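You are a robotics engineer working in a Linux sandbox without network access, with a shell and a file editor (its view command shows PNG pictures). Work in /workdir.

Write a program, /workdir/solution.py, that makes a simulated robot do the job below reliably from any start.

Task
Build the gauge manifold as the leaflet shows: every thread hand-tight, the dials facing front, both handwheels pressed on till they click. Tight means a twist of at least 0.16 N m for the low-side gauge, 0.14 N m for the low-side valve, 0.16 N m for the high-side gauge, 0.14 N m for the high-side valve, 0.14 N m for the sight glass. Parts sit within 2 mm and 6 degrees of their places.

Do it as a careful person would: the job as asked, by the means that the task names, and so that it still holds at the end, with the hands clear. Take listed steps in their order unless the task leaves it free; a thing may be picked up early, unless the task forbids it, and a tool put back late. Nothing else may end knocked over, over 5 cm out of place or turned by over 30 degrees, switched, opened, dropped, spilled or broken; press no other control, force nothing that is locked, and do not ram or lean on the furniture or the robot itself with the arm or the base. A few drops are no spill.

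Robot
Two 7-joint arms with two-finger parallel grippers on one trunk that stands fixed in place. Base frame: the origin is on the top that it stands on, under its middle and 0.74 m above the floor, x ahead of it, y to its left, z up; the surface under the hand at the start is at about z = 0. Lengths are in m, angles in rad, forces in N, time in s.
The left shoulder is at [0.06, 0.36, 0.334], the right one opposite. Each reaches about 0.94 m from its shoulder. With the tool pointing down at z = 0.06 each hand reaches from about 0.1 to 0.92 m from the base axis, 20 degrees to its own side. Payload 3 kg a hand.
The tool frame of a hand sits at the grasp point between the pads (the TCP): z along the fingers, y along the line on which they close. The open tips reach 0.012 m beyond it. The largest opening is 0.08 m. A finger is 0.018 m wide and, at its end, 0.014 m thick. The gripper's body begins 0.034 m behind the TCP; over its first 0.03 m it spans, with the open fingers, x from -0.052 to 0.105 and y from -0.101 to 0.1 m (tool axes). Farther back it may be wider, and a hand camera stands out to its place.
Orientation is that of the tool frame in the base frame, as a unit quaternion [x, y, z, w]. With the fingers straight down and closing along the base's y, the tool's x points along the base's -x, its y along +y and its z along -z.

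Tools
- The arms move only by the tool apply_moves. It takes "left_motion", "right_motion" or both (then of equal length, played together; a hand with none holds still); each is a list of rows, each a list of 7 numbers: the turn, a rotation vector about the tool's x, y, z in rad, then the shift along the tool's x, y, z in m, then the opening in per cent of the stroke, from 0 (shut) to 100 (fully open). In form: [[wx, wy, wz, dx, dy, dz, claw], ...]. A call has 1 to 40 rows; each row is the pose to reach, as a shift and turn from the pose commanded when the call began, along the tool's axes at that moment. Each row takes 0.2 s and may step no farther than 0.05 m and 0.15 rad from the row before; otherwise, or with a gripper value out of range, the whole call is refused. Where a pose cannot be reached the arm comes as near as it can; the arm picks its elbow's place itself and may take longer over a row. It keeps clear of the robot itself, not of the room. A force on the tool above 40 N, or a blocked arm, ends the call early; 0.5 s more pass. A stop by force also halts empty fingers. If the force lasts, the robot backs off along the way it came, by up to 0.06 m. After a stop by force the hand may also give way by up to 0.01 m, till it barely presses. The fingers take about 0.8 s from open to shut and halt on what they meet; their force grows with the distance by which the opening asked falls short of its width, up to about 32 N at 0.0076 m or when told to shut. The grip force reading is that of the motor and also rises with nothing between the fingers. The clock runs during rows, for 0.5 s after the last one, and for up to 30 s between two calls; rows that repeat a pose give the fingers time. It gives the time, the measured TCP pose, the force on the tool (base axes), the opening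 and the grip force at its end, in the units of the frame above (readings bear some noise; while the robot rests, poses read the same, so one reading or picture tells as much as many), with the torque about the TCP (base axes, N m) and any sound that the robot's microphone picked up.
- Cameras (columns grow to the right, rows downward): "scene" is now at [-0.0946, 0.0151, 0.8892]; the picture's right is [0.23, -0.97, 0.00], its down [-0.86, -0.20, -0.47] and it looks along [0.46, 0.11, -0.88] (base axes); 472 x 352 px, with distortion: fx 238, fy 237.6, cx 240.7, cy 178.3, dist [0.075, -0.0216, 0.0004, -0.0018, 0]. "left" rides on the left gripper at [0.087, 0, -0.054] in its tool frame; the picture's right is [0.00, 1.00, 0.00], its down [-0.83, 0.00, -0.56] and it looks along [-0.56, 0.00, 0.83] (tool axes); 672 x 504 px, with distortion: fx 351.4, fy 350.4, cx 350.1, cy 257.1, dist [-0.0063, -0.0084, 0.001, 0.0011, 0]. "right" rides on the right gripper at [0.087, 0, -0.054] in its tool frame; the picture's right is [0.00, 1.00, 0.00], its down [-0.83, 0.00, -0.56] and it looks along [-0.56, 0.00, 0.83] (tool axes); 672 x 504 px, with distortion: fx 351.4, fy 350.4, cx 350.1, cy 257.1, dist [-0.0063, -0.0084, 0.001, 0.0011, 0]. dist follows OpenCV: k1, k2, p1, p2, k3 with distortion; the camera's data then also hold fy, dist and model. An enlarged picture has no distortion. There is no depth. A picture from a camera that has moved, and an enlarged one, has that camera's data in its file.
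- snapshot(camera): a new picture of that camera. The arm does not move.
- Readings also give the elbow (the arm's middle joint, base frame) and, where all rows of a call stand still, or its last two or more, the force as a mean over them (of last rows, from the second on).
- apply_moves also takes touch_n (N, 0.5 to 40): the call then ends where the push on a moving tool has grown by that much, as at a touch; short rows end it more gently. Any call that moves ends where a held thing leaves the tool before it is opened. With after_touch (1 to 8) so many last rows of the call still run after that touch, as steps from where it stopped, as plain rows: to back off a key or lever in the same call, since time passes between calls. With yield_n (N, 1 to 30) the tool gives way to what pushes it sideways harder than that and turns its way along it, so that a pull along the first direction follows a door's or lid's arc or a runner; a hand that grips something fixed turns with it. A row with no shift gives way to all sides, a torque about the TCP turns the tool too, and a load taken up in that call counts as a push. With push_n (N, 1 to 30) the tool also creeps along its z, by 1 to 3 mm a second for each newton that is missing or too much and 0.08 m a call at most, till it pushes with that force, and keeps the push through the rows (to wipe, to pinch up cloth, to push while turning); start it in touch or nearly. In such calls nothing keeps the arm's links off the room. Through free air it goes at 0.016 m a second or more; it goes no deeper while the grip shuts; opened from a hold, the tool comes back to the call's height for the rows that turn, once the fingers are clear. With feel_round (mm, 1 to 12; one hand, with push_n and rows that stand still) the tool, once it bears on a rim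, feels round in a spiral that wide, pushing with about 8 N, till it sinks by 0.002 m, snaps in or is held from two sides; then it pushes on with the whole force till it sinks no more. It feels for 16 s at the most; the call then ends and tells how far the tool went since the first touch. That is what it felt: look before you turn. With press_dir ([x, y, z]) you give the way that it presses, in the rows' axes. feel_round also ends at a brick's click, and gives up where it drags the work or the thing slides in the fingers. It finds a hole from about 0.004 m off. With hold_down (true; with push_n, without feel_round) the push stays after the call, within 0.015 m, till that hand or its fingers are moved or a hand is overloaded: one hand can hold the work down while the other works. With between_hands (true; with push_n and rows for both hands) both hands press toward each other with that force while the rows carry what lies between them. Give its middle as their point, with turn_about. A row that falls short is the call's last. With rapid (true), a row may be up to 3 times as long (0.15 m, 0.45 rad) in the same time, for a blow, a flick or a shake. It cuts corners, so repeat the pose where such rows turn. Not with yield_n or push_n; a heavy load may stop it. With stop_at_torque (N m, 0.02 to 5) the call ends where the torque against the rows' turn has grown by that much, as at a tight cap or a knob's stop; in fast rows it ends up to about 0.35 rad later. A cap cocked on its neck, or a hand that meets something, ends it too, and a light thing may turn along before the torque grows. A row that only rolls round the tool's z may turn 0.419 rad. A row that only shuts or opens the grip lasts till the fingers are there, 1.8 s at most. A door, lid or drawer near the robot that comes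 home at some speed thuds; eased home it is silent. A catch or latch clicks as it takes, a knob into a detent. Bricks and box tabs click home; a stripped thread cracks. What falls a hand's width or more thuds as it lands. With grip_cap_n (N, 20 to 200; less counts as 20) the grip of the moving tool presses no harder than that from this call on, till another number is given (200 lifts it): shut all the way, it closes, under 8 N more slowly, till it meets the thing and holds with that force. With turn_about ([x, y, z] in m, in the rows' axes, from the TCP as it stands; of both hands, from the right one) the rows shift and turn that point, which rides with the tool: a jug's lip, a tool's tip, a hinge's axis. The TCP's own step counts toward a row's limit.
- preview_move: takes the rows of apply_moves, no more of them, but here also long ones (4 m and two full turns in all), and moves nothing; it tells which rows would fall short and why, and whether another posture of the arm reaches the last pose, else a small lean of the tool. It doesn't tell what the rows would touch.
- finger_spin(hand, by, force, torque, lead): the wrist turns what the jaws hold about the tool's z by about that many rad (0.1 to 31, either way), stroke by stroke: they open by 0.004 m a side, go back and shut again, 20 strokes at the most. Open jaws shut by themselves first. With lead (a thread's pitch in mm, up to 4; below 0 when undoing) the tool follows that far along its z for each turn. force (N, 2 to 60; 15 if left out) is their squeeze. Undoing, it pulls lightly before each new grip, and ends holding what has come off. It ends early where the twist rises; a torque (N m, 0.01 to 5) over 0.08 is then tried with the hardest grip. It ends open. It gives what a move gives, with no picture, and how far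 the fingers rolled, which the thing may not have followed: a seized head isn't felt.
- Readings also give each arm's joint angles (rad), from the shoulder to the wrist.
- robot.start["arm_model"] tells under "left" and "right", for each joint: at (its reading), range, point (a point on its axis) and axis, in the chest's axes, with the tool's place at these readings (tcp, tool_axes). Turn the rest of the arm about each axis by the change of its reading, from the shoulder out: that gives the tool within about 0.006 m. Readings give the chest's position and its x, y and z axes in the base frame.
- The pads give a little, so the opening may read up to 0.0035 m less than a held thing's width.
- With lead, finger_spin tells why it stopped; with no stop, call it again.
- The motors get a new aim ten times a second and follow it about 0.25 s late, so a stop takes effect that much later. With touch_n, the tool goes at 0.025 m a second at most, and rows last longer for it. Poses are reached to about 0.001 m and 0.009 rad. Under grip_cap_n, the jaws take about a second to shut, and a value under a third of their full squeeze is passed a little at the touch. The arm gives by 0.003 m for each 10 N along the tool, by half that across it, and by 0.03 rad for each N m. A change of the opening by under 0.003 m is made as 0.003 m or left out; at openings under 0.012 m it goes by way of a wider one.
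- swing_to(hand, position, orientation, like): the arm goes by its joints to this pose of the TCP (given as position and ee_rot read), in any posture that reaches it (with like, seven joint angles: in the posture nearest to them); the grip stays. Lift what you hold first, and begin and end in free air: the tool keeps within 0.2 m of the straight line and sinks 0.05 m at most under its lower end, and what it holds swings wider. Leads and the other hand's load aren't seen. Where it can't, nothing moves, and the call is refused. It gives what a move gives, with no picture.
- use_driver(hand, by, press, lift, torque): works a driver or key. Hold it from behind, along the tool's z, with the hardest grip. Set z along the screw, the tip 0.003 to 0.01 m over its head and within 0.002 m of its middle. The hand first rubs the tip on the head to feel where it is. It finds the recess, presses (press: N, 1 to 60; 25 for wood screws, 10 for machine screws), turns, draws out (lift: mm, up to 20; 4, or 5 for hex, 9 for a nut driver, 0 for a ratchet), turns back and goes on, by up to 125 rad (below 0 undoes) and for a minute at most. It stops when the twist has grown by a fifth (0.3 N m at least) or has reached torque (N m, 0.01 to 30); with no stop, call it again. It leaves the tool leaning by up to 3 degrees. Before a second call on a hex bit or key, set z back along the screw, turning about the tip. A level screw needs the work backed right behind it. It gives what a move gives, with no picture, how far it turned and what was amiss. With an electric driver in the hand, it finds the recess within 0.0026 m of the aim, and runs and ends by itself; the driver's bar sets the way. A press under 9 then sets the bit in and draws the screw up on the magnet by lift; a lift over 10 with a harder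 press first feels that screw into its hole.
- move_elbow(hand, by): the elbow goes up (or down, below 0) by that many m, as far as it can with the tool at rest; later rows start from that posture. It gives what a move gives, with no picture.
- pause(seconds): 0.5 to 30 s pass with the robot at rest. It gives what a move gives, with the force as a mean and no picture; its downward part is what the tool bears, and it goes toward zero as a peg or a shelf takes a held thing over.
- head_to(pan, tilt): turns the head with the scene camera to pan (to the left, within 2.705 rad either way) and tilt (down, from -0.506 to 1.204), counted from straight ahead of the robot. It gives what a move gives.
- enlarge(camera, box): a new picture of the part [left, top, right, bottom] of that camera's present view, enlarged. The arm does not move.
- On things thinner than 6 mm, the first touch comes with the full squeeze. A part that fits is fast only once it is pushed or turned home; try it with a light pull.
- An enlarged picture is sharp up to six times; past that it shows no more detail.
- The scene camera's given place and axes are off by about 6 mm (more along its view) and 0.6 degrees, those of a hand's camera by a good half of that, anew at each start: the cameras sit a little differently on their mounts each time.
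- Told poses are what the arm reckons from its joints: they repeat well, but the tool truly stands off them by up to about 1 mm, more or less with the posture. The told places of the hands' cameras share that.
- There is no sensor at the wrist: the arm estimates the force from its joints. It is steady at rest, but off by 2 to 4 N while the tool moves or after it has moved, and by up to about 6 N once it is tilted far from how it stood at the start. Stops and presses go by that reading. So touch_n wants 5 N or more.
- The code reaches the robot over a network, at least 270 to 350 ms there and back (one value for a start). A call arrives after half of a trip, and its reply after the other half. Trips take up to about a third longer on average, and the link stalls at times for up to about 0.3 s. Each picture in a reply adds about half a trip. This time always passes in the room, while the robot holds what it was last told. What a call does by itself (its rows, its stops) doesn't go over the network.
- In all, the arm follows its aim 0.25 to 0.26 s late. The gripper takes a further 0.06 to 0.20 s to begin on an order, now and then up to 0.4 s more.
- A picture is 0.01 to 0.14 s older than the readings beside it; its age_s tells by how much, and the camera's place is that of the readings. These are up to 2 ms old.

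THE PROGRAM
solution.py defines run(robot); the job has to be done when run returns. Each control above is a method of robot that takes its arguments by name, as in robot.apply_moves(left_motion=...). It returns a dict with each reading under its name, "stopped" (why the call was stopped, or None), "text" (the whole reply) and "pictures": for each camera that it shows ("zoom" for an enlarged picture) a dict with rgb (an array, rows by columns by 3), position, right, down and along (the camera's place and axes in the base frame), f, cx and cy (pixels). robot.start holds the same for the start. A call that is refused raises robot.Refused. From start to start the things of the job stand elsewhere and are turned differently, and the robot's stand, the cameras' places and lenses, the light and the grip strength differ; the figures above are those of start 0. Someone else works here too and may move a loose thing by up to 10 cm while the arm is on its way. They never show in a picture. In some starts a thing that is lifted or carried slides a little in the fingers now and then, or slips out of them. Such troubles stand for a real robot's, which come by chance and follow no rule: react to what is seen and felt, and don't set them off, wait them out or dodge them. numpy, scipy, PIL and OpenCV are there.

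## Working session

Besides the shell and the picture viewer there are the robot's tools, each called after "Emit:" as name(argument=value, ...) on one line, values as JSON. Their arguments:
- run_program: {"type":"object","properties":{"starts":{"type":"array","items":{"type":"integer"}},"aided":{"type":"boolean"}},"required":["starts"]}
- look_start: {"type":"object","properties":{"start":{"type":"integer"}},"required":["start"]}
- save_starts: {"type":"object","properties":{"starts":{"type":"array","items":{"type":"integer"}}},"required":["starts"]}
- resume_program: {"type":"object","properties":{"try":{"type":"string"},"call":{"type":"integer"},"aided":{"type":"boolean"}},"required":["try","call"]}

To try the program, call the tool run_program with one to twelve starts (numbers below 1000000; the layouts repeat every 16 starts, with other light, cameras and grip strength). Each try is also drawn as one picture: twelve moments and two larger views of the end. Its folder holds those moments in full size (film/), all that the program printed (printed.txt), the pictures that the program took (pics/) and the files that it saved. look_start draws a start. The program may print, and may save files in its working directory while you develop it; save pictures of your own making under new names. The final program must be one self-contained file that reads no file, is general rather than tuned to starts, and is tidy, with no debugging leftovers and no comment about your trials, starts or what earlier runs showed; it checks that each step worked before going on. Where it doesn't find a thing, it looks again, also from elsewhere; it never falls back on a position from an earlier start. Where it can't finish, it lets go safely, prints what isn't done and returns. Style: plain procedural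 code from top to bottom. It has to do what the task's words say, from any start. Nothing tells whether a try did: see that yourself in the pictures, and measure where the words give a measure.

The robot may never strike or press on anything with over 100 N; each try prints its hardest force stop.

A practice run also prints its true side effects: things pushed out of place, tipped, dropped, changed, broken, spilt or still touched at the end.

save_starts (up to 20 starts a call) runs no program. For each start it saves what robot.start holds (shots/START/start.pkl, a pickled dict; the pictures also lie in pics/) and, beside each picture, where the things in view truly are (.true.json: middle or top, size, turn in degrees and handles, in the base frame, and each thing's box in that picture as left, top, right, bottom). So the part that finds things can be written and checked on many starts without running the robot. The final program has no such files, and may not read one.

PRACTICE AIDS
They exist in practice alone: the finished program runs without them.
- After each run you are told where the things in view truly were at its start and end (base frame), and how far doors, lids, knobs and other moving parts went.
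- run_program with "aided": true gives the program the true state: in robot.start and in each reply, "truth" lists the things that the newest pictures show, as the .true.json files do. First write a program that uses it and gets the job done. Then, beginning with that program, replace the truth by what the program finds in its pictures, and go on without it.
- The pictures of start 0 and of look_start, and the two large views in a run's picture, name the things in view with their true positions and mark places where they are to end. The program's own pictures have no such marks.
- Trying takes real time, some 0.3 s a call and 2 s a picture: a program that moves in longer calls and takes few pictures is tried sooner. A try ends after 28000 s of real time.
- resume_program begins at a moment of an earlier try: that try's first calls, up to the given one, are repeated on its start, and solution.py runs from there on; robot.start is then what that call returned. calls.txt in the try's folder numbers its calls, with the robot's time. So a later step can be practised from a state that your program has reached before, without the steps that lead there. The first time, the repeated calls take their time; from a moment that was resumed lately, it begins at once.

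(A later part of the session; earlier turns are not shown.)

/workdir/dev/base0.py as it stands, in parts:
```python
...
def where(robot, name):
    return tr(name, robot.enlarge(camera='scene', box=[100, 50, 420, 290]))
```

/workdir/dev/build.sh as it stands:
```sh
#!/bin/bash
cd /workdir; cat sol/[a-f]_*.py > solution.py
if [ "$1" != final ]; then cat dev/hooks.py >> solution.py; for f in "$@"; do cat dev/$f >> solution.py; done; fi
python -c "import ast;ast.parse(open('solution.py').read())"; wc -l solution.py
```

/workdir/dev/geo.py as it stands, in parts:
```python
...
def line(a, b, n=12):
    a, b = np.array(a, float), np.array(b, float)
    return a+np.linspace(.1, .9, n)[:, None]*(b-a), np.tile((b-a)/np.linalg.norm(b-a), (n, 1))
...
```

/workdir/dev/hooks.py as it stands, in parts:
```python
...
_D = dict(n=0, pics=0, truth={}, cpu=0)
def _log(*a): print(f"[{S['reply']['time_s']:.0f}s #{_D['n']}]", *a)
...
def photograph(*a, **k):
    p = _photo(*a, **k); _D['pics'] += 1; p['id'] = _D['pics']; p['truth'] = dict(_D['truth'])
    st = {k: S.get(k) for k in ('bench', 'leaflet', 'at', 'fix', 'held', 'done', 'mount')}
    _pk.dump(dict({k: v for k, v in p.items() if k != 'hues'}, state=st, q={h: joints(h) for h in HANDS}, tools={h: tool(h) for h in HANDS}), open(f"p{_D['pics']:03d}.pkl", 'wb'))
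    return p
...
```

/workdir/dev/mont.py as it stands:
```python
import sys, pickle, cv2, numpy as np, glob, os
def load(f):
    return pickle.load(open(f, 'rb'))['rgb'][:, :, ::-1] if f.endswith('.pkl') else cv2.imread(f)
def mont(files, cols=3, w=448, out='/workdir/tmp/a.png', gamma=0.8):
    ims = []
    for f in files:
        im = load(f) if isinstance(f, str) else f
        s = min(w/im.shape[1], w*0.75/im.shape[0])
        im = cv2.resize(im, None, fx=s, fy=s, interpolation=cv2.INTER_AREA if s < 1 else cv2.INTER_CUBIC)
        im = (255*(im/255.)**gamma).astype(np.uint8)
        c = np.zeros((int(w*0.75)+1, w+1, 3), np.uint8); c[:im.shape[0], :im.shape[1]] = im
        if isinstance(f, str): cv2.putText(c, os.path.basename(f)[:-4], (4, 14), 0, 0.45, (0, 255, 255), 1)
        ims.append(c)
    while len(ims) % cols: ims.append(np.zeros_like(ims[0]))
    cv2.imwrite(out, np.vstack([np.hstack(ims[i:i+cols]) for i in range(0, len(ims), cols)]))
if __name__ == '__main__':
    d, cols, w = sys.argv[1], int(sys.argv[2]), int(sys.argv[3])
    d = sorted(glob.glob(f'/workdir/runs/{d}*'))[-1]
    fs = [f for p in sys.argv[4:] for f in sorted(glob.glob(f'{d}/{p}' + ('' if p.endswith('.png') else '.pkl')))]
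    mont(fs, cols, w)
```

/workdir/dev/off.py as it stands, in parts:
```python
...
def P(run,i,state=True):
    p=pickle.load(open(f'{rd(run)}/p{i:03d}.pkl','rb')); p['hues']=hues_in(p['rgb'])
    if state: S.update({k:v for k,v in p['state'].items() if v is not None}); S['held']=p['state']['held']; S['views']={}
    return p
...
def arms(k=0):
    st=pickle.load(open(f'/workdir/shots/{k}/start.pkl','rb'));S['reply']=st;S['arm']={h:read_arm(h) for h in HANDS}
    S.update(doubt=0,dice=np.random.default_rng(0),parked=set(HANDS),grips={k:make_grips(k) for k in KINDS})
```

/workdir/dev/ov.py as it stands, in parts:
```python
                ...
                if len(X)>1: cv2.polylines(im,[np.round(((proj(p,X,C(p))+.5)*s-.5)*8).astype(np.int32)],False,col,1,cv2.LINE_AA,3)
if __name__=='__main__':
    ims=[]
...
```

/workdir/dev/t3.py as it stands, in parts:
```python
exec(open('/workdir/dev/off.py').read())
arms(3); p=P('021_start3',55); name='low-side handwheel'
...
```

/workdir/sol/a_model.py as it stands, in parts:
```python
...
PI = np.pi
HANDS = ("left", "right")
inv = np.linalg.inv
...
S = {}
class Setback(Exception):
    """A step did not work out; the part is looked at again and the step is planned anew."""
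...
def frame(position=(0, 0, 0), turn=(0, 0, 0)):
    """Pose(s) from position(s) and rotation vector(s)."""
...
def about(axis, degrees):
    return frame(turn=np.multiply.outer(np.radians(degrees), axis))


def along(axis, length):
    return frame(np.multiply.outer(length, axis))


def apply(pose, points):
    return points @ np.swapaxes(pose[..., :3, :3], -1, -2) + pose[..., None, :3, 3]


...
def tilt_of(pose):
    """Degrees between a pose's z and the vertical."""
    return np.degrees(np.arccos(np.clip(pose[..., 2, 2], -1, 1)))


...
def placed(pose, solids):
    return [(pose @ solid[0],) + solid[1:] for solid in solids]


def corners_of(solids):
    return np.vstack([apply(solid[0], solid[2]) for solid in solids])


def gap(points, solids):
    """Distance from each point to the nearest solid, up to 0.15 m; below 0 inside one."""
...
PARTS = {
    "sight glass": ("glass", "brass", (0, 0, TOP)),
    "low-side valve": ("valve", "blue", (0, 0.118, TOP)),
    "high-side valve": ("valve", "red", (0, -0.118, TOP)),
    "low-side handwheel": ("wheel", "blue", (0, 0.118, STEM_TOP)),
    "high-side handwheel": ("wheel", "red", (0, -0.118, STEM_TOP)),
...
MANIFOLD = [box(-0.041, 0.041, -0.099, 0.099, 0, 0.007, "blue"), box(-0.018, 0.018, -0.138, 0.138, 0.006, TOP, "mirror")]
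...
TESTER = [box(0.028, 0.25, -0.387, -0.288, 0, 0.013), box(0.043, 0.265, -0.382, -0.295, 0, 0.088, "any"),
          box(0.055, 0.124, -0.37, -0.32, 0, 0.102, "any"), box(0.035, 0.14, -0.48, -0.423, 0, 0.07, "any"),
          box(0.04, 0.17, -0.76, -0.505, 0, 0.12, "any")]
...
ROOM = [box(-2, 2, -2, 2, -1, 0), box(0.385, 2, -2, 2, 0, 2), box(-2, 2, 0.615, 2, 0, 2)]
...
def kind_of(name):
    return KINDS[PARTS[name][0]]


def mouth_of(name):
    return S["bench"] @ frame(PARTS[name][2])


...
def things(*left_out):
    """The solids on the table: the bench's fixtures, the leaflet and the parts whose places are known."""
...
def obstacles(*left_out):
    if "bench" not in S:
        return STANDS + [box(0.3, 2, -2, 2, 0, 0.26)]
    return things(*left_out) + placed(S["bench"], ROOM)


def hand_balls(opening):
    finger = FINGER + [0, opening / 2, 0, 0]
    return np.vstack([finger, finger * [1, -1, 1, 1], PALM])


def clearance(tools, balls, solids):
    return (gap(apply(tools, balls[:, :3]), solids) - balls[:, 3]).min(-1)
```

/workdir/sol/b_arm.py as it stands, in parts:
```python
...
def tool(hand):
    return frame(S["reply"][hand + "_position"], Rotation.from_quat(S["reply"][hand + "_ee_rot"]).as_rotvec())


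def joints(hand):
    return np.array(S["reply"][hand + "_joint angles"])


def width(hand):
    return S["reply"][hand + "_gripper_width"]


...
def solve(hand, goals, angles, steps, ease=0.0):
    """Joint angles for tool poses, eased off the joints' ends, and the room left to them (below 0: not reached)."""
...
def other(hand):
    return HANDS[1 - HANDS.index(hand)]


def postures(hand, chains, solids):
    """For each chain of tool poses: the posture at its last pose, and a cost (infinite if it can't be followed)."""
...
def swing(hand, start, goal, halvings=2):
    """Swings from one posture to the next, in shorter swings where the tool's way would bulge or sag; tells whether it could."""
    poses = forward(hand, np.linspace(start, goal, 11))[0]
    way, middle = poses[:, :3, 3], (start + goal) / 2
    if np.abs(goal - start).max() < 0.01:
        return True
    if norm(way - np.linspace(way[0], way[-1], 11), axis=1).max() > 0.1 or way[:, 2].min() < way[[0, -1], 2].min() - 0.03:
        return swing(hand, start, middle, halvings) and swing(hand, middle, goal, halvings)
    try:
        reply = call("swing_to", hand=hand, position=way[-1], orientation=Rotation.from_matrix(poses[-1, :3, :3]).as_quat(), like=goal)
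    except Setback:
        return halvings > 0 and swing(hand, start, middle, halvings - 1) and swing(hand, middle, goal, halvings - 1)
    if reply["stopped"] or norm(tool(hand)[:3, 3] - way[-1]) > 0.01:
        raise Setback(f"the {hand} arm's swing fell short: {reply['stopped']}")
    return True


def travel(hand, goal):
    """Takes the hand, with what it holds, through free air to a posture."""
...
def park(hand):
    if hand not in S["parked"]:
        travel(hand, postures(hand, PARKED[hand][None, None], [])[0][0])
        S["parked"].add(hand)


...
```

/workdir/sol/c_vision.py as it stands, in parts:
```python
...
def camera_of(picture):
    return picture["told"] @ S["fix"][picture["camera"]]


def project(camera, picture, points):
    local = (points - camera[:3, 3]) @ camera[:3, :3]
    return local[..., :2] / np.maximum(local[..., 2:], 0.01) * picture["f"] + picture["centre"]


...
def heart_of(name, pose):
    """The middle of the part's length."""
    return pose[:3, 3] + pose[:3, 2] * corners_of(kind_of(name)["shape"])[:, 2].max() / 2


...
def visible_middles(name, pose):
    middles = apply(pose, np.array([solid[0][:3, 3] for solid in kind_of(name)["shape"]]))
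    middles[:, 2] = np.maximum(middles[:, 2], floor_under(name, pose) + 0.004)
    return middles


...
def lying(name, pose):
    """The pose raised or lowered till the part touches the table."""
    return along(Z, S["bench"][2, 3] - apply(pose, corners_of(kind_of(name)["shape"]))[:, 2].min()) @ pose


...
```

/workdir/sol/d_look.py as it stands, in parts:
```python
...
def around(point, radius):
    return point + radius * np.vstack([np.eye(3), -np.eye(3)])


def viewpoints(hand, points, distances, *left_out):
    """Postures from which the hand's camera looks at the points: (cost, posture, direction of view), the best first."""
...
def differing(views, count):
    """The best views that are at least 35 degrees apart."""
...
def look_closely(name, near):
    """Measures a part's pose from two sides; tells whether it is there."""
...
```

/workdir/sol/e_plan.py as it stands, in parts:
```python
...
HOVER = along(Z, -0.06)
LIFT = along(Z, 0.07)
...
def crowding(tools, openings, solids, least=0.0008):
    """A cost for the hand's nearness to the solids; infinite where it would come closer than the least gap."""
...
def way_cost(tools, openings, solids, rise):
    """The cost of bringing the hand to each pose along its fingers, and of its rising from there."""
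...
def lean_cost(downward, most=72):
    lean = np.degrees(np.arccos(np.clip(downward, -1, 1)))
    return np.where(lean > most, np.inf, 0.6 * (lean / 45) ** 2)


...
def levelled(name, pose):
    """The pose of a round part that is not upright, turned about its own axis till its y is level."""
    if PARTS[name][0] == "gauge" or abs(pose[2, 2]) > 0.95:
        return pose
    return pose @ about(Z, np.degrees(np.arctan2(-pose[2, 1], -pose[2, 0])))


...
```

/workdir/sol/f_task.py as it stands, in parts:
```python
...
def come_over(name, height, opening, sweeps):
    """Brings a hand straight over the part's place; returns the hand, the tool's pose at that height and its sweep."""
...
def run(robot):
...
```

```bash
cd /workdir && cat > dev/plansim.py <<'EOF'
"""planning-level simulation: python dev/plansim.py layouts nudges"""
exec(open('/workdir/dev/off.py').read())
import json
def layout(k):
    T={}
    for f in glob.glob(f'/workdir/shots/{k}/pics/*.true.json'):
        for t in json.load(open(f))['things']: T[t['name']]=t
    if 'green coupling' in T: b=np.array(T['green coupling']['centre'][:2])+(0.048,0.347)
    elif 'hose chart' in T: b=np.array(T['hose chart']['centre'][:2])-(0.284,-0.62)
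    else: b=np.array(T['blue coupling']['centre'][:2])+(0.003,0.432)
    S['bench']=frame((*b,0)); t=T['leaflet']; S['leaflet']=frame((*t['centre'][:2],0))@about(Z,t['yaw']+90)@along(X,-0.0953)
    S['at']={}
    for n in PARTS:
        t=T[n]; pose=about(Z,t['yaw']+(90 if 'gauge' in n else 0))@about(Y,t['tilt'])
        S['at'][n]=frame(t['centre']-heart_of(n,pose))@pose
LOG=[]
def call(control,**k):
    if control=='swing_to':
        h=k['hand']; S['reply'][h+'_joint angles']=k['like']; S['reply'][h+'_position']=k['position']; S['reply'][h+'_ee_rot']=k['orientation']; C['swings']+=1
    return dict(stopped=None)
def set_opening(h,o): S['opening'][h]=o; S['reply'][h+'_gripper_width']=o
def move(h,goal,**k):
    q,room=solve(h,goal[None],joints(h)[None],20,0.1); S['reply'][h+'_joint angles']=q[0]; S['reply'][h+'_position']=goal[:3,3]; S['reply'][h+'_ee_rot']=Rotation.from_matrix(goal[:3,:3]).as_quat(); return room[0]>0
def locate(n):
    if n not in S['views']:
        near=S['at'][n]; pts=visible_middles(n,near)+.003*Z
        if not any(len(differing(viewpoints(h,pts,[0.2+kind_of(n)['size']/3,.33],n),2))==2 for h in HANDS): LOG.append(f'NOVIEW {n}')
    S['views'][n]=[]
def short(n): return n.replace('-side','').replace('hand','').replace('low ','L').replace('high ','H').replace('sight ','')
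def pick_up(n,job):
    h=job['hand']; park(other(h)); set_opening(h,job['grip']['opening']); travel(h,job['pick'])
    if n==C['nudge']:
        C['nudge']=None; rng=C['rng']
        for _ in range(200):
            a=rng.uniform(0,2*PI); p=S['at'][n]; p=about(Z,0)@frame(rng.uniform(.04,.1)*np.array([np.cos(a),np.sin(a),0]))@p
            if tilt_of(p)>60: hh=heart_of(n,p); q=about(Z,np.degrees(np.arctan2(p[1,2],p[0,2])))@about(Y,90); p=frame(hh-heart_of(n,q))@q
            p=lying(n,p)
            if gap(corners_of(placed(p,kind_of(n)['shape'])),things(n)).min()>C['free']: S['at'][n]=p; LOG.append(f'nudged {short(n)} to {(heart_of(n,p)-S["bench"][:3,3]).round(3)[:2]}'); raise Setback('moved')
    g=levelled(n,S['at'][n])@job['grip']['pose']; move(h,g); set_opening(h,job['grip']['across'])
    S['held']=dict(name=n,hand=h,pose=inv(job['grip']['pose']),grip=job['grip']); del S['at'][n],S['views'][n]; move(h,LIFT@g)
def put_down(job):
    h=job['hand']; n=S['held']['name']; travel(h,job['put']); g=job['goal']; move(h,g@job['grip']['pose'])
    if job['depth'] is not None: g=g@along(Z,job['depth']-kind_of(n)['sink'])
    set_opening(h,job['grip']['opening']); S['held']=None; S['at'][n]=g; S['turned'][n]=0; move(h,tool(h)@HOVER); C['moves']+=1
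    LOG.append(f"{short(n)}>{'table' if job['depth'] is None else 'rack' if g[2,3]<.02 else 'M'}({job['cost']:.1f})"); return g
def confirm(h,n,p): S['at'][n]=p; S['views'][n]=[]
def fasten(n):
    kind=PARTS[n][0]
    a={"glass":(0.0605,0.042,(180,120,60)),"valve":(0.062,0.038,(180,120,60)),"gauge":(0.117,0.08,(180,)),'wheel':(0.096,0,(0,))}[kind]
    h,goal,sweep=come_over(n,*a); move(h,goal); move(h,goal@HOVER); S['at'][n]=mouth_of(n)@along(Z,kind_of(n)['seat']-PARTS[n][2][2]); S['views'][n]=[]
    if sweep and sweep<3: LOG.append(f'sw{np.degrees(sweep):.0f}')
screw_in=press_on=fasten
def print(*a):
    if 'moved' not in str(a[-1]): LOG.append('!!'+' '.join(map(str,a)))
def set_up(): 
    for h in HANDS: park(h)
    layout(C['k'])
class R: pass
def sim(k,nudge=None,seed=0,free=0.006):
    global C; C=dict(k=k,moves=0,swings=0,nudge=nudge,rng=np.random.default_rng(seed),free=free); LOG.clear()
    r=R(); r.start=pickle.load(open(f'/workdir/shots/{k}/start.pkl','rb')); t=time.time(); run(r)
    sys.stdout.write(f"{k} {'ok' if len(S['done'])==7 else 'FAIL'} moves {C['moves']} {time.time()-t:.0f}s: "+' '.join(LOG[:-1] if len(S['done'])==7 else LOG)+'\n'); sys.stdout.flush()
if __name__=='__main__':
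    for k in eval(sys.argv[1]):
        if len(sys.argv)>2:
            for s in eval(sys.argv[2]): sim(k,list(PARTS)[(k+s)%7],s*16+k)
        else: sim(k)
EOF
export OMP_NUM_THREADS=1 OPENBLAS_NUM_THREADS=1; (python dev/plansim.py "range(8)" > tmp/s1.txt 2>&1 &  python dev/plansim.py "range(8,16)" > tmp/s2.txt 2>&1; wait); cat tmp/s1.txt tmp/s2.txt | cut -c1-600
```

```text
0 ok moves 11 15s: Lgauge>rack(5.8) Hgauge>table(2.5) !!high-side gauge - no free way for the left arm Hgauge>rack(7.1) glass>M(1.5) Lvalve>table(3.5) Lvalve>M(3.1) sw60 Hvalve>M(3.4) sw60 NOVIEW low-side handwheel Lwheel>M(1.5) Hwheel>M(1.1) Lgauge>M(0.6) Hgauge>M(0.8)
1 ok moves 13 11s: Lgauge>table(1.2) Lgauge>rack(2.4) glass>M(0.7) Lgauge>table(2.0) Lvalve>table(0.9) Lvalve>M(4.0) Hvalve>table(1.1) Hvalve>M(3.2) sw60 Lwheel>M(1.1) Hwheel>M(0.9) Lgauge>rack(2.5) Lgauge>M(1.3) Hgauge>M(0.3)
2 ok moves 9 7s: Lgauge>table(2.2) Lgauge>rack(2.3) glass>M(0.5) Lvalve>M(3.7) sw60 Hvalve>M(5.3) sw60 Lwheel>M(0.5) Hwheel>M(0.5) Lgauge>M(0.4) Hgauge>M(0.2)
3 FAIL moves 1 5s: Hgauge>rack(5.0) !!sight glass - no grip was found for it !!sight glass - no grip was found for it !!sight glass - no grip was found for it !!sight glass - no grip was found for it !!sight glass - no grip was found for it !!sight glass - no grip was found for it !!sight glass - no grip was found for it !!sight glass - no grip was found for it !!Not done: sight glass, low-side valve, high-side valve, low-side handwheel, high-side handwheel, low-side gauge, high-side gauge
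4 FAIL moves 4 6s: Hgauge>rack(0.8) glass>M(0.4) NOVIEW low-side valve Lvalve>table(1.2) Lvalve>M(4.3) sw60 !!high-side valve - no grip was found for it !!high-side valve - no grip was found for it !!high-side valve - no grip was found for it !!high-side valve - no grip was found for it !!high-side valve - no grip was found for it !!high-side valve - no grip was found for it !!high-side valve - no grip was found for it !!high-side valve - no grip was found for it !!Not done: high-side valve, low-side handwheel, high-side handwheel, low-side gauge, high-side gauge
5 FAIL moves 4 5s: Lgauge>table(2.1) Lgauge>rack(3.0) Hgauge>rack(4.6) glass>M(1.1) !!low-side valve - no grip was found for it !!low-side valve - no grip was found for it !!low-side valve - no grip was found for it !!low-side valve - no grip was found for it !!low-side valve - no grip was found for it !!low-side valve - no grip was found for it !!low-side valve - no grip was found for it !!low-side valve - no grip was found for it !!Not done: low-side valve, high-side valve, low-side handwheel, high-side handwheel, low-side gauge, high-side gauge
6 ok moves 10 9s: Lgauge>rack(1.4) glass>M(0.3) Lvalve>table(3.1) Lvalve>M(4.9) sw60 Hvalve>table(1.9) Hvalve>M(3.1) sw60 Lwheel>M(1.2) Hwheel>M(0.4) Lgauge>M(0.6) Hgauge>M(0.1)
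7 ok moves 10 7s: Lgauge>table(3.4) Lgauge>rack(2.5) glass>M(0.7) Lvalve>M(3.1) sw60 Hvalve>table(2.3) Hvalve>M(3.3) sw60 Lwheel>M(1.0) Hwheel>M(1.1) Lgauge>M(0.3) Hgauge>M(0.2)
8 FAIL moves 4 16s: Hgauge>rack(1.0) glass>M(1.0) Lvalve>table(3.0) Lvalve>M(4.1) sw60 !!high-side valve - no grip was found for it !!high-side valve - no grip was found for it !!high-side valve - no grip was found for it !!high-side valve - no grip was found for it !!high-side valve - no grip was found for it !!high-side valve - no grip was found for it !!high-side valve - no grip was found for it !!high-side valve - no grip was found for it !!Not done: high-side valve, low-side handwheel, high-side handwheel, low-side gauge, high-side gauge
9 ok moves 12 11s: Lgauge>rack(0.8) glass>M(0.3) NOVIEW low-side valve Lgauge>table(3.4) Lvalve>table(3.0) Lvalve>M(3.9) Hvalve>table(2.1) Hvalve>M(3.3) sw60 Lwheel>M(1.4) Hwheel>M(1.9) NOVIEW low-side gauge Lgauge>rack(3.0) Lgauge>M(0.9) Hgauge>M(1.0)
10 FAIL moves 4 5s: Lgauge>table(2.4) Lgauge>rack(3.0) Hgauge>rack(0.3) glass>M(0.5) !!low-side valve - no grip was found for it !!low-side valve - no grip was found for it !!low-side valve - no grip was found for it !!low-side valve - no grip was found for it !!low-side valve - no grip was found for it !!low-side valve - no grip was found for it !!low-side valve - no grip was found for it !!low-side valve - no grip was found for it !!Not done: low-side valve, high-side valve, low-side handwheel, high-side handwheel, low-side gauge, high-side gauge
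11 FAIL moves 2 7s: Lgauge>rack(1.1) glass>M(0.3) NOVIEW low-side valve !!low-side valve - no grip was found for it NOVIEW low-side valve !!low-side valve - no grip was found for it NOVIEW low-side valve !!low-side valve - no grip was found for it NOVIEW low-side valve !!low-side valve - no grip was found for it NOVIEW low-side valve !!low-side valve - no grip was found for it NOVIEW low-side valve !!low-side valve - no grip was found for it NOVIEW low-side valve !!low-side valve - no grip was found for it NOVIEW low-side valve !!low-side valve - no grip was found for it !!Not done: low-side v
12 FAIL moves 4 4s: Lgauge>rack(4.6) Hgauge>rack(4.2) glass>M(0.7) Lvalve>M(3.1) sw60 !!high-side valve - no grip was found for it !!high-side valve - no grip was found for it !!high-side valve - no grip was found for it !!high-side valve - no grip was found for it !!high-side valve - no grip was found for it !!high-side valve - no grip was found for it !!high-side valve - no grip was found for it !!high-side valve - no grip was found for it !!Not done: high-side valve, low-side handwheel, high-side handwheel, low-side gauge, high-side gauge
13 ok moves 11 11s: Hgauge>table(3.0) Hgauge>rack(4.2) glass>M(1.5) Lvalve>table(1.5) Lvalve>M(4.9) sw60 Hvalve>table(1.9) Hvalve>M(5.4) sw60 Lwheel>M(1.2) Hwheel>M(1.3) Lgauge>M(0.8) Hgauge>M(0.8)
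14 ok moves 11 9s: Hgauge>table(3.4) Hgauge>rack(2.6) glass>M(0.9) Lgauge>table(6.3) Lvalve>M(2.2) Hvalve>M(7.2) sw60 Lwheel>M(1.2) Hwheel>M(1.2) NOVIEW low-side gauge Lgauge>rack(3.5) Lgauge>M(0.8) Hgauge>M(0.8)
15 ok moves 9 7s: Lgauge>rack(4.2) glass>M(1.4) Lvalve>table(0.4) Lvalve>M(4.1) sw60 Hvalve>M(2.6) sw60 Lwheel>M(0.8) Hwheel>M(0.7) Lgauge>M(0.3) Hgauge>M(0.2)
```

```bash
cd /workdir && cat > dev/t4.py <<'EOF'
__name__='x'; exec(open('/workdir/dev/plansim.py').read())
import builtins; pr=builtins.print
def diag(n):
    g=S['grips'][PARTS[n][0]]; st=levelled(n,S['at'][n]); picks=st@g['pose']; sol=things(n)
    ok=np.isfinite(lean_cost(-picks[:,2,2])); c0=crowding(picks,g['opening'],sol+placed(S['bench'],ROOM)); w=way_cost(picks,g['opening'],sol,LIFT)
    best=max(clearance(picks[i],hand_balls(g['opening'][i]),sol) for i in np.where(ok&np.isfinite(crowding(picks,g['opening'],placed(S['bench'],ROOM))))[0])
    live=np.where(ok&np.isfinite(w))[0]
    s=f"   {n} rel {(heart_of(n,st)-S['bench'][:3,3]).round(3)} abs {heart_of(n,st).round(3)} axis {st[:3,2].round(2)}: free at pick {(ok&np.isfinite(c0)).sum()} way {len(live)} best gap {best:.4f}"
    for h in HANDS:
        if len(live): s+=f" {h} {np.isfinite(postures(h,np.stack([picks[live],LIFT@picks[live],picks[live]@HOVER],1),obstacles())[1]).sum()}"
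    pr(s)
if len(sys.argv)>1:
  for k in eval(sys.argv[1]):
    _p=persist
    def persist(step,*names,tries=1): return _p(step,*names,tries=1)
    sim(k); persist=_p
    n=[n for n in PARTS if n not in S['done']]
    if n:
        diag(n[0]); layout(k); pr('   initially'); diag(n[0]); S['at']={n[0]:S['at'][n[0]]}; pr('   alone'); diag(n[0])
EOF
python dev/t4.py "[3,4,5,8,10,11,12]" | cut -c1-250
```

```text
3 FAIL moves 1 1s: Hgauge>rack(5.0) !!sight glass - no grip was found for it !!Not done: sight glass, low-side valve, high-side valve, low-side handwheel, high-side handwheel, low-side gauge, high-side gauge
   sight glass rel [ 0.135 -0.258  0.011] abs [ 0.49  -0.138  0.011] axis [0. 0. 1.]: free at pick 0 way 0 best gap -0.0075
   initially
   sight glass rel [ 0.135 -0.258  0.011] abs [ 0.49  -0.138  0.011] axis [0. 0. 1.]: free at pick 0 way 0 best gap -0.0052
   alone
   sight glass rel [ 0.135 -0.258  0.011] abs [ 0.49  -0.138  0.011] axis [0. 0. 1.]: free at pick 0 way 0 best gap -0.0052
4 FAIL moves 4 5s: Hgauge>rack(0.8) glass>M(0.4) NOVIEW low-side valve Lvalve>table(1.2) Lvalve>M(4.3) sw60 !!high-side valve - no grip was found for it !!Not done: high-side valve, low-side handwheel, high-side handwheel, low-side gauge, high-side g
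   high-side valve rel [0.097 0.028 0.011] abs [ 0.452 -0.002  0.011] axis [-0.47  0.88  0.  ]: free at pick 0 way 0 best gap -0.0066
   initially
   high-side valve rel [0.097 0.028 0.011] abs [ 0.452 -0.002  0.011] axis [-0.47  0.88  0.  ]: free at pick 4 way 4 best gap 0.0013 left 4 right 4
   alone
   high-side valve rel [0.097 0.028 0.011] abs [ 0.452 -0.002  0.011] axis [-0.47  0.88  0.  ]: free at pick 4 way 4 best gap 0.0013 left 4 right 4
5 FAIL moves 4 3s: Lgauge>table(2.1) Lgauge>rack(3.0) Hgauge>rack(4.6) glass>M(1.1) !!low-side valve - no grip was found for it !!Not done: low-side valve, high-side valve, low-side handwheel, high-side handwheel, low-side gauge, high-side gauge
   low-side valve rel [-0.051 -0.067  0.013] abs [0.304 0.002 0.013] axis [-0.9   0.31  0.29]: free at pick 0 way 0 best gap -0.0093
   initially
   low-side valve rel [-0.051 -0.067  0.013] abs [0.304 0.002 0.013] axis [-0.9   0.31  0.29]: free at pick 0 way 0 best gap -0.0093
   alone
   low-side valve rel [-0.051 -0.067  0.013] abs [0.304 0.002 0.013] axis [-0.9   0.31  0.29]: free at pick 0 way 0 best gap -0.0093
8 FAIL moves 4 5s: Hgauge>rack(1.0) glass>M(1.0) Lvalve>table(3.0) Lvalve>M(4.1) sw60 !!high-side valve - no grip was found for it !!Not done: high-side valve, low-side handwheel, high-side handwheel, low-side gauge, high-side gauge
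   high-side valve rel [0.061 0.123 0.011] abs [0.416 0.243 0.011] axis [0.97 0.22 0.  ]: free at pick 0 way 0 best gap -0.0077
   initially
   high-side valve rel [0.061 0.123 0.011] abs [0.416 0.243 0.011] axis [0.97 0.22 0.  ]: free at pick 0 way 0 best gap -0.0053
   alone
   high-side valve rel [0.061 0.123 0.011] abs [0.416 0.243 0.011] axis [0.97 0.22 0.  ]: free at pick 34 way 34 best gap 0.0139 left 34 right 34
10 FAIL moves 4 4s: Lgauge>table(2.4) Lgauge>rack(3.0) Hgauge>rack(0.3) glass>M(0.5) !!low-side valve - no grip was found for it !!Not done: low-side valve, high-side valve, low-side handwheel, high-side handwheel, low-side gauge, high-side gauge
   low-side valve rel [-0.046  0.144  0.011] abs [0.259 0.164 0.011] axis [0.22 0.97 0.  ]: free at pick 0 way 0 best gap -0.0058
   initially
   low-side valve rel [-0.046  0.144  0.011] abs [0.259 0.164 0.011] axis [0.22 0.97 0.  ]: free at pick 0 way 0 best gap -0.0013
   alone
   low-side valve rel [-0.046  0.144  0.011] abs [0.259 0.164 0.011] axis [0.22 0.97 0.  ]: free at pick 0 way 0 best gap -0.0013
11 FAIL moves 2 2s: Lgauge>rack(1.1) glass>M(0.3) NOVIEW low-side valve !!low-side valve - no grip was found for it !!Not done: low-side valve, high-side valve, low-side handwheel, high-side handwheel, low-side gauge, high-side gauge
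   low-side valve rel [-0.19   0.007  0.011] abs [0.065 0.127 0.011] axis [ 0.05 -1.    0.  ]: free at pick 36 way 16 best gap 0.0328 left 0 right 0
   initially
   low-side valve rel [-0.19   0.007  0.011] abs [0.065 0.127 0.011] axis [ 0.05 -1.    0.  ]: free at pick 36 way 16 best gap 0.0328 left 0 right 0
   alone
   low-side valve rel [-0.19   0.007  0.011] abs [0.065 0.127 0.011] axis [ 0.05 -1.    0.  ]: free at pick 36 way 16 best gap 0.0328 left 0 right 0
12 FAIL moves 4 3s: Lgauge>rack(4.6) Hgauge>rack(4.2) glass>M(0.7) Lvalve>M(3.1) sw60 !!high-side valve - no grip was found for it !!Not done: high-side valve, low-side handwheel, high-side handwheel, low-side gauge, high-side gauge
   high-side valve rel [-0.067  0.006  0.011] abs [0.288 0.076 0.011] axis [-0.89 -0.45  0.  ]: free at pick 0 way 0 best gap 0.0007
   initially
   high-side valve rel [-0.067  0.006  0.011] abs [0.288 0.076 0.011] axis [-0.89 -0.45  0.  ]: free at pick 0 way 0 best gap 0.0007
   alone
   high-side valve rel [-0.067  0.006  0.011] abs [0.288 0.076 0.011] axis [-0.89 -0.45  0.  ]: free at pick 0 way 0 best gap 0.0007
```

```bash
cd /workdir && cat > dev/t5.py <<'EOF'
exec(open('/workdir/dev/off.py').read())
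ims=[]
def show(p,solids,crop=None):
    im=np.ascontiguousarray(p['rgb'][:,:,::-1]).copy()
    for s in solids:
        pts=project(camera_of(p),p,apply(s[0],s[2]))
        if len(pts)==8:
            for i in range(8):
                for b in (1,2,4):
                    if not i&b: cv2.line(im,tuple(np.int32(pts[i])),tuple(np.int32(pts[i|b])),(0,255,0),1)
        else: cv2.polylines(im,[cv2.convexHull(np.int32(pts))],True,(0,255,0),1)
    return im
if __name__=='__main__':
    P('021_start3',21)
    for i in (2,4,6,7,8,9):
        p=P('021_start3',i,False); ims.append(show(p,placed(S['bench'],TESTER[:3])))
    mont(ims,3,672)
EOF
python dev/t5.py
```

```text
(no output)
```

View /workdir/tmp/a.png

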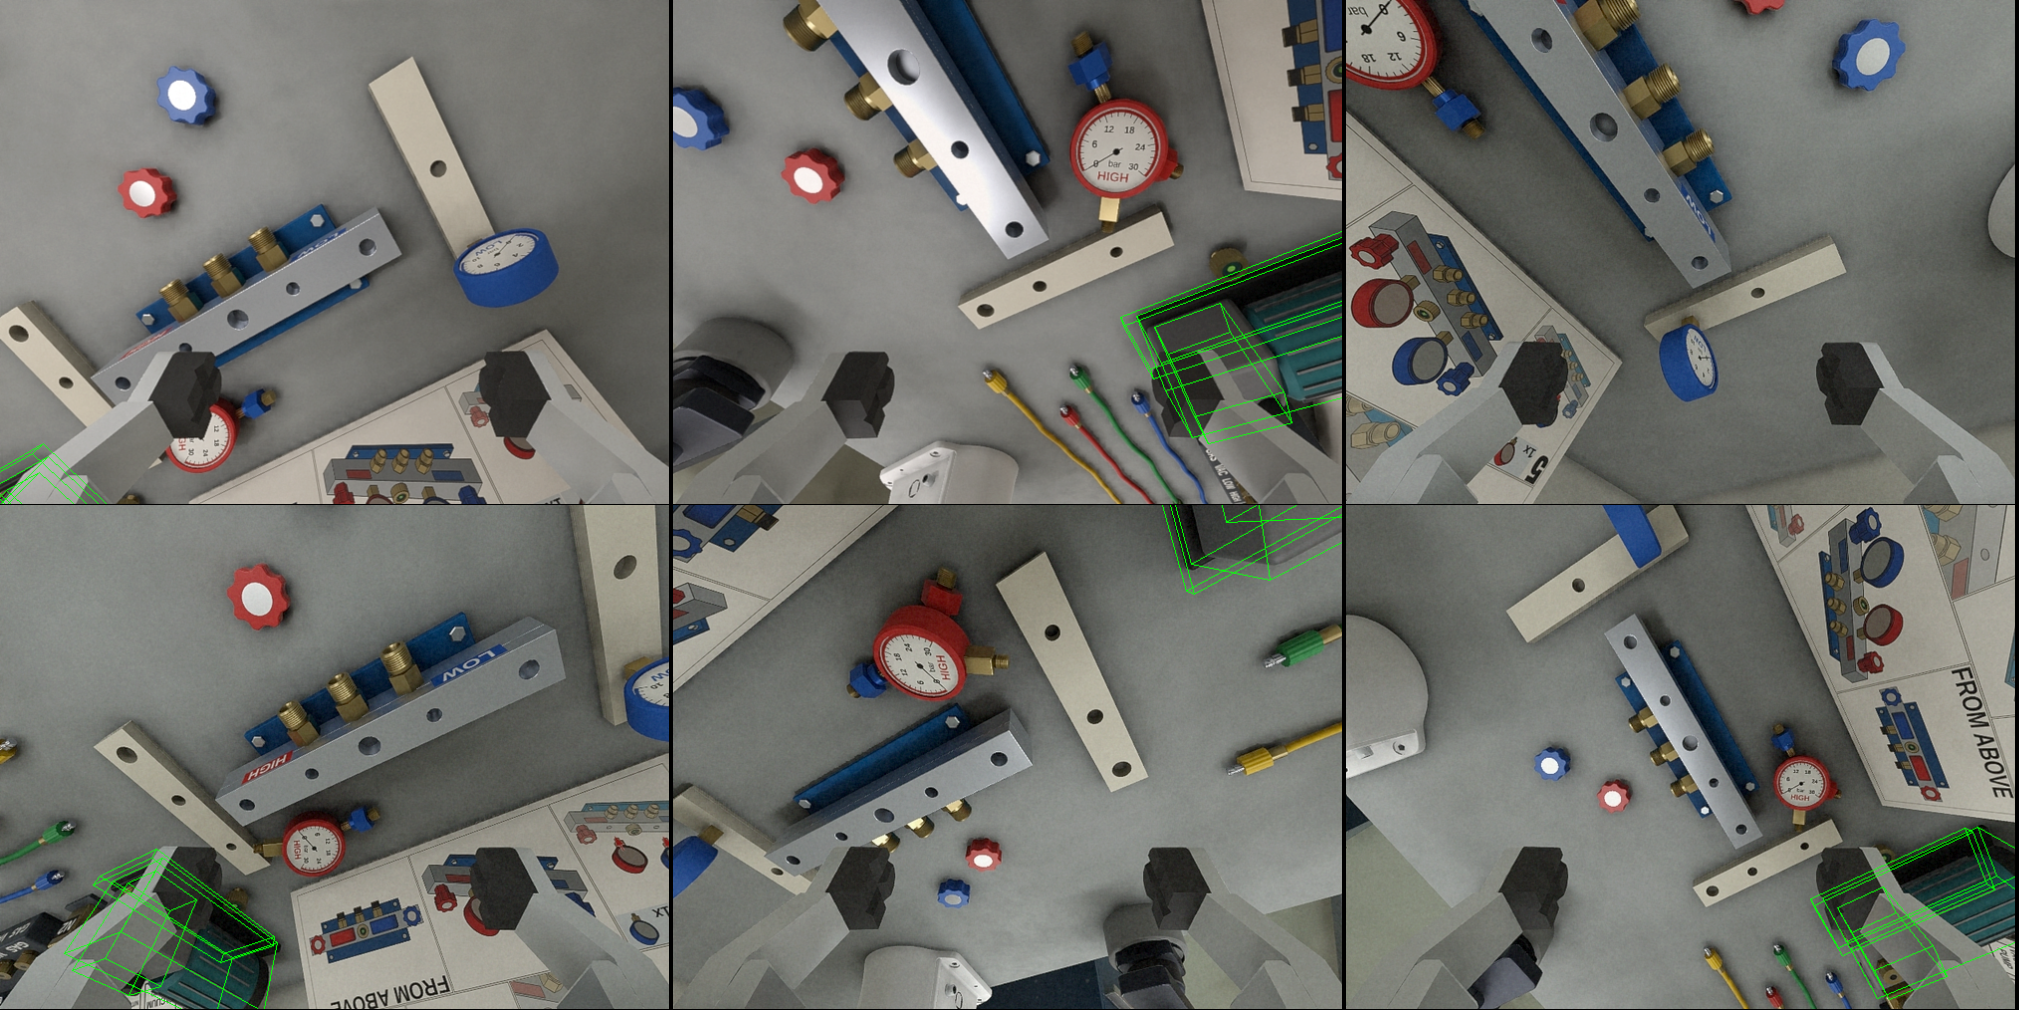

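```bash
cd /workdir && cat > dev/x1.py <<'EOF'
def install(name): raise SystemExit
_set_up=set_up
def run_probe():
    _set_up()
    look_closely('low-side valve', S['at']['low-side valve'])
    t=apply(S['bench'],np.array([(0.14,-0.335,0.05)]))
    for h in ('right',):
        mount=S['mount'][h]@S['fix'][h]
        for yaw,lean,d in ((0,0,.33),(90,0,.33),(180,0,.33),(270,0,.33),(270,-30,.3),(90,-30,.3),(180,-35,.33),(0,-35,.33),(225,-30,.3),(135,-30,.3),(45,-30,.3),(315,-30,.3),(90,32,.3)):
            T=frame(t[0]) @ about(Z, yaw) @ about(Y, 180 + lean) @ frame(-mount[:3, 3] - d * mount[:3, 2])
            if clearance(T,hand_balls(.08),obstacles())<.03: continue
            q,c=postures(h,T[None,None],obstacles())
            if np.isfinite(c[0]):
                try: park(other(h)); travel(h,q[0]); photograph(h, around(t[0],.14)); _log('pic',_D['pics'],yaw,lean)
                except Setback as e: print(e)
    raise SystemExit
set_up=run_probe
_run=run
def run(robot):
    try: _run(robot)
    except SystemExit: pass
EOF
dev/build.sh x1.py
```

```text
1415 solution.py
```

Emit:
run_program(starts=[5], aided=true)

```text
start 5: the program ran to its end; ended at 109 s after 48 calls; force stops 0; side effects: none; picture: runs/022_start5/film.png
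truly, at the start (base frame, m): sight glass middle [0.174, -0.078, 0.011], turned 156.0 degrees; low-side valve middle [0.304, 0.002, 0.013], turned 161.0 degrees; high-side valve middle [0.144, -0.206, 0.011], turned 145.0 degrees; low-side handwheel middle [0.262, 0.163, 0.008], turned -41.0 degrees; high-side handwheel middle [0.226, 0.058, 0.008], turned 73.0 degrees; low-side gauge middle [0.442, 0.082, 0.013], turned 159.0 degrees; high-side gauge middle [0.453, -0.05, 0.013], turned 142.0 degrees; leaflet middle [0.632, 0.028, 0.133], turned -90.0 degrees; blue coupling middle [0.352, -0.363, 0.008], turned -173.0 degrees; hose chart middle [0.639, -0.55, 0.133], turned -90.0 degrees; green coupling middle [0.307, -0.278, 0.008], turned -173.0 degrees; red coupling middle [0.262, -0.343, 0.008], turned -173.0 degrees; yellow coupling middle [0.217, -0.233, 0.008], turned -173.0 degrees
truly, at the end (base frame, m): sight glass middle [0.174, -0.078, 0.011], turned 156.0 degrees; low-side valve middle [0.304, 0.002, 0.013], turned 161.0 degrees; high-side valve middle [0.144, -0.206, 0.011], turned 145.0 degrees; low-side handwheel middle [0.262, 0.163, 0.008], turned -41.0 degrees; high-side handwheel middle [0.226, 0.058, 0.008], turned 73.0 degrees; low-side gauge middle [0.442, 0.082, 0.013], turned 159.0 degrees; high-side gauge middle [0.453, -0.05, 0.013], turned 142.0 degrees; green coupling middle [0.307, -0.278, 0.008], turned -173.0 degrees; blue coupling middle [0.352, -0.363, 0.008], turned -173.0 degrees; leaflet middle [0.632, 0.028, 0.133], turned -90.0 degrees; red coupling middle [0.262, -0.343, 0.008], turned -173.0 degrees; yellow coupling middle [0.217, -0.233, 0.008], turned -173.0 degrees; hose chart middle [0.639, -0.55, 0.133], turned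 -90.0 degrees
[5s #8] find_leaflet [0.533 0.035 0.   ] 0.0 cpu 0.3
[5s #8] take_stock p1
      low-side gauge at [0.4379 0.0892 0.0131] tilt 91 ERR [-4.1  7.2  0.1] ttilt 90 tyaw 159.0 yaw -111
      high-side gauge at [ 0.4485 -0.0426  0.0131] tilt 90 ERR [-4.5  7.4  0.1] ttilt 90 tyaw 142.0 yaw -127
      low-side handwheel at [0.2604 0.1704 0.0083] tilt 0 ERR [-1.6  7.4  0.3] ttilt 0 tyaw -41.0 yaw -5
      high-side handwheel at [0.2243 0.0657 0.0083] tilt 0 ERR [-1.7  7.7  0.3] ttilt 0 tyaw 73.0 yaw -2
      low-side valve at [0.3026 0.0095 0.0107] tilt 87 ERR [-1.4  7.5 -2.3] ttilt 73 tyaw 161.0 yaw -17
      high-side valve at [ 0.1428 -0.1973  0.0111] tilt 87 ERR [-1.2  8.7  0.1] ttilt 90 tyaw 145.0 yaw 145
      sight glass at [ 0.1732 -0.0696  0.0102] tilt 3 ERR [-0.8  8.4 -0.8] ttilt 0 tyaw 156.0 yaw -8 cpu 3.3
[52s #27] align_cameras misfit 0.24 bench [0.3551 0.0704 0.    ] yaw -0.03 scene [ 2.5  0.5 -5.1  3.4  4.9 -1.4] right [-2.7 -1.1  4.5  6.1  2.   2.9] left [-1.1  0.9 -2.3 -2.2  1.4  4.9] cpu 0.9
[52s #27] find_leaflet [0.5371 0.0243 0.    ] 1.0 cpu 0.3
[52s #27] take_stock p1
      low-side gauge at [0.4415 0.0824 0.0131] tilt 90 ERR [-0.5  0.4  0.1] ttilt 90 tyaw 159.0 yaw -111
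      high-side gauge at [ 0.4526 -0.0502  0.0132] tilt 90 ERR [-0.4 -0.2  0.2] ttilt 90 tyaw 142.0 yaw -127
      low-side handwheel at [0.2625 0.164  0.0083] tilt 0 ERR [0.5 1.  0.3] ttilt 0 tyaw -41.0 yaw -5
      high-side handwheel at [0.2263 0.0588 0.0084] tilt 0 ERR [0.3 0.8 0.4] ttilt 0 tyaw 73.0 yaw 2
      low-side valve at [0.3053 0.0023 0.0108] tilt 87 ERR [ 1.3  0.3 -2.2] ttilt 73 tyaw 161.0 yaw -17
      high-side valve at [ 0.1445 -0.2059  0.0111] tilt 87 ERR [0.5 0.1 0.1] ttilt 90 tyaw 145.0 yaw 145
      sight glass at [ 0.1749 -0.0772  0.0103] tilt 2 ERR [ 0.9  0.8 -0.7] ttilt 0 tyaw 156.0 yaw 3 cpu 3.3
[64s #31] look_closely low-side valve True p11 scores [0.95 0.93] at [0.3043 0.0016 0.0143] tilt 73 ERR [ 0.3 -0.4  1.3] ttilt 73 tyaw 161.0 yaw -18 cpu 0.7
[67s #33] pic 12 0 0
[71s #35] pic 13 90 0
[75s #37] pic 14 180 0
[83s #39] pic 15 270 0
[91s #41] pic 16 270 -30
[96s #44] pic 17 90 -30
[103s #46] pic 18 315 -30
[108s #48] pic 19 90 32
```

```bash
cd /workdir && cat > dev/t6.py <<'EOF'
__name__='x'; exec(open('/workdir/dev/t5.py').read())
P('022',12); ims=[]
for i in (10,12,13,14,15,16,17,18,19):
    p=P('022',i,False); ims.append(show(p,placed(S['bench'],TESTER[:5]+MANIFOLD[2:])))
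mont(ims,3,672)
EOF
python dev/t6.py
```

```text
(no output)
```

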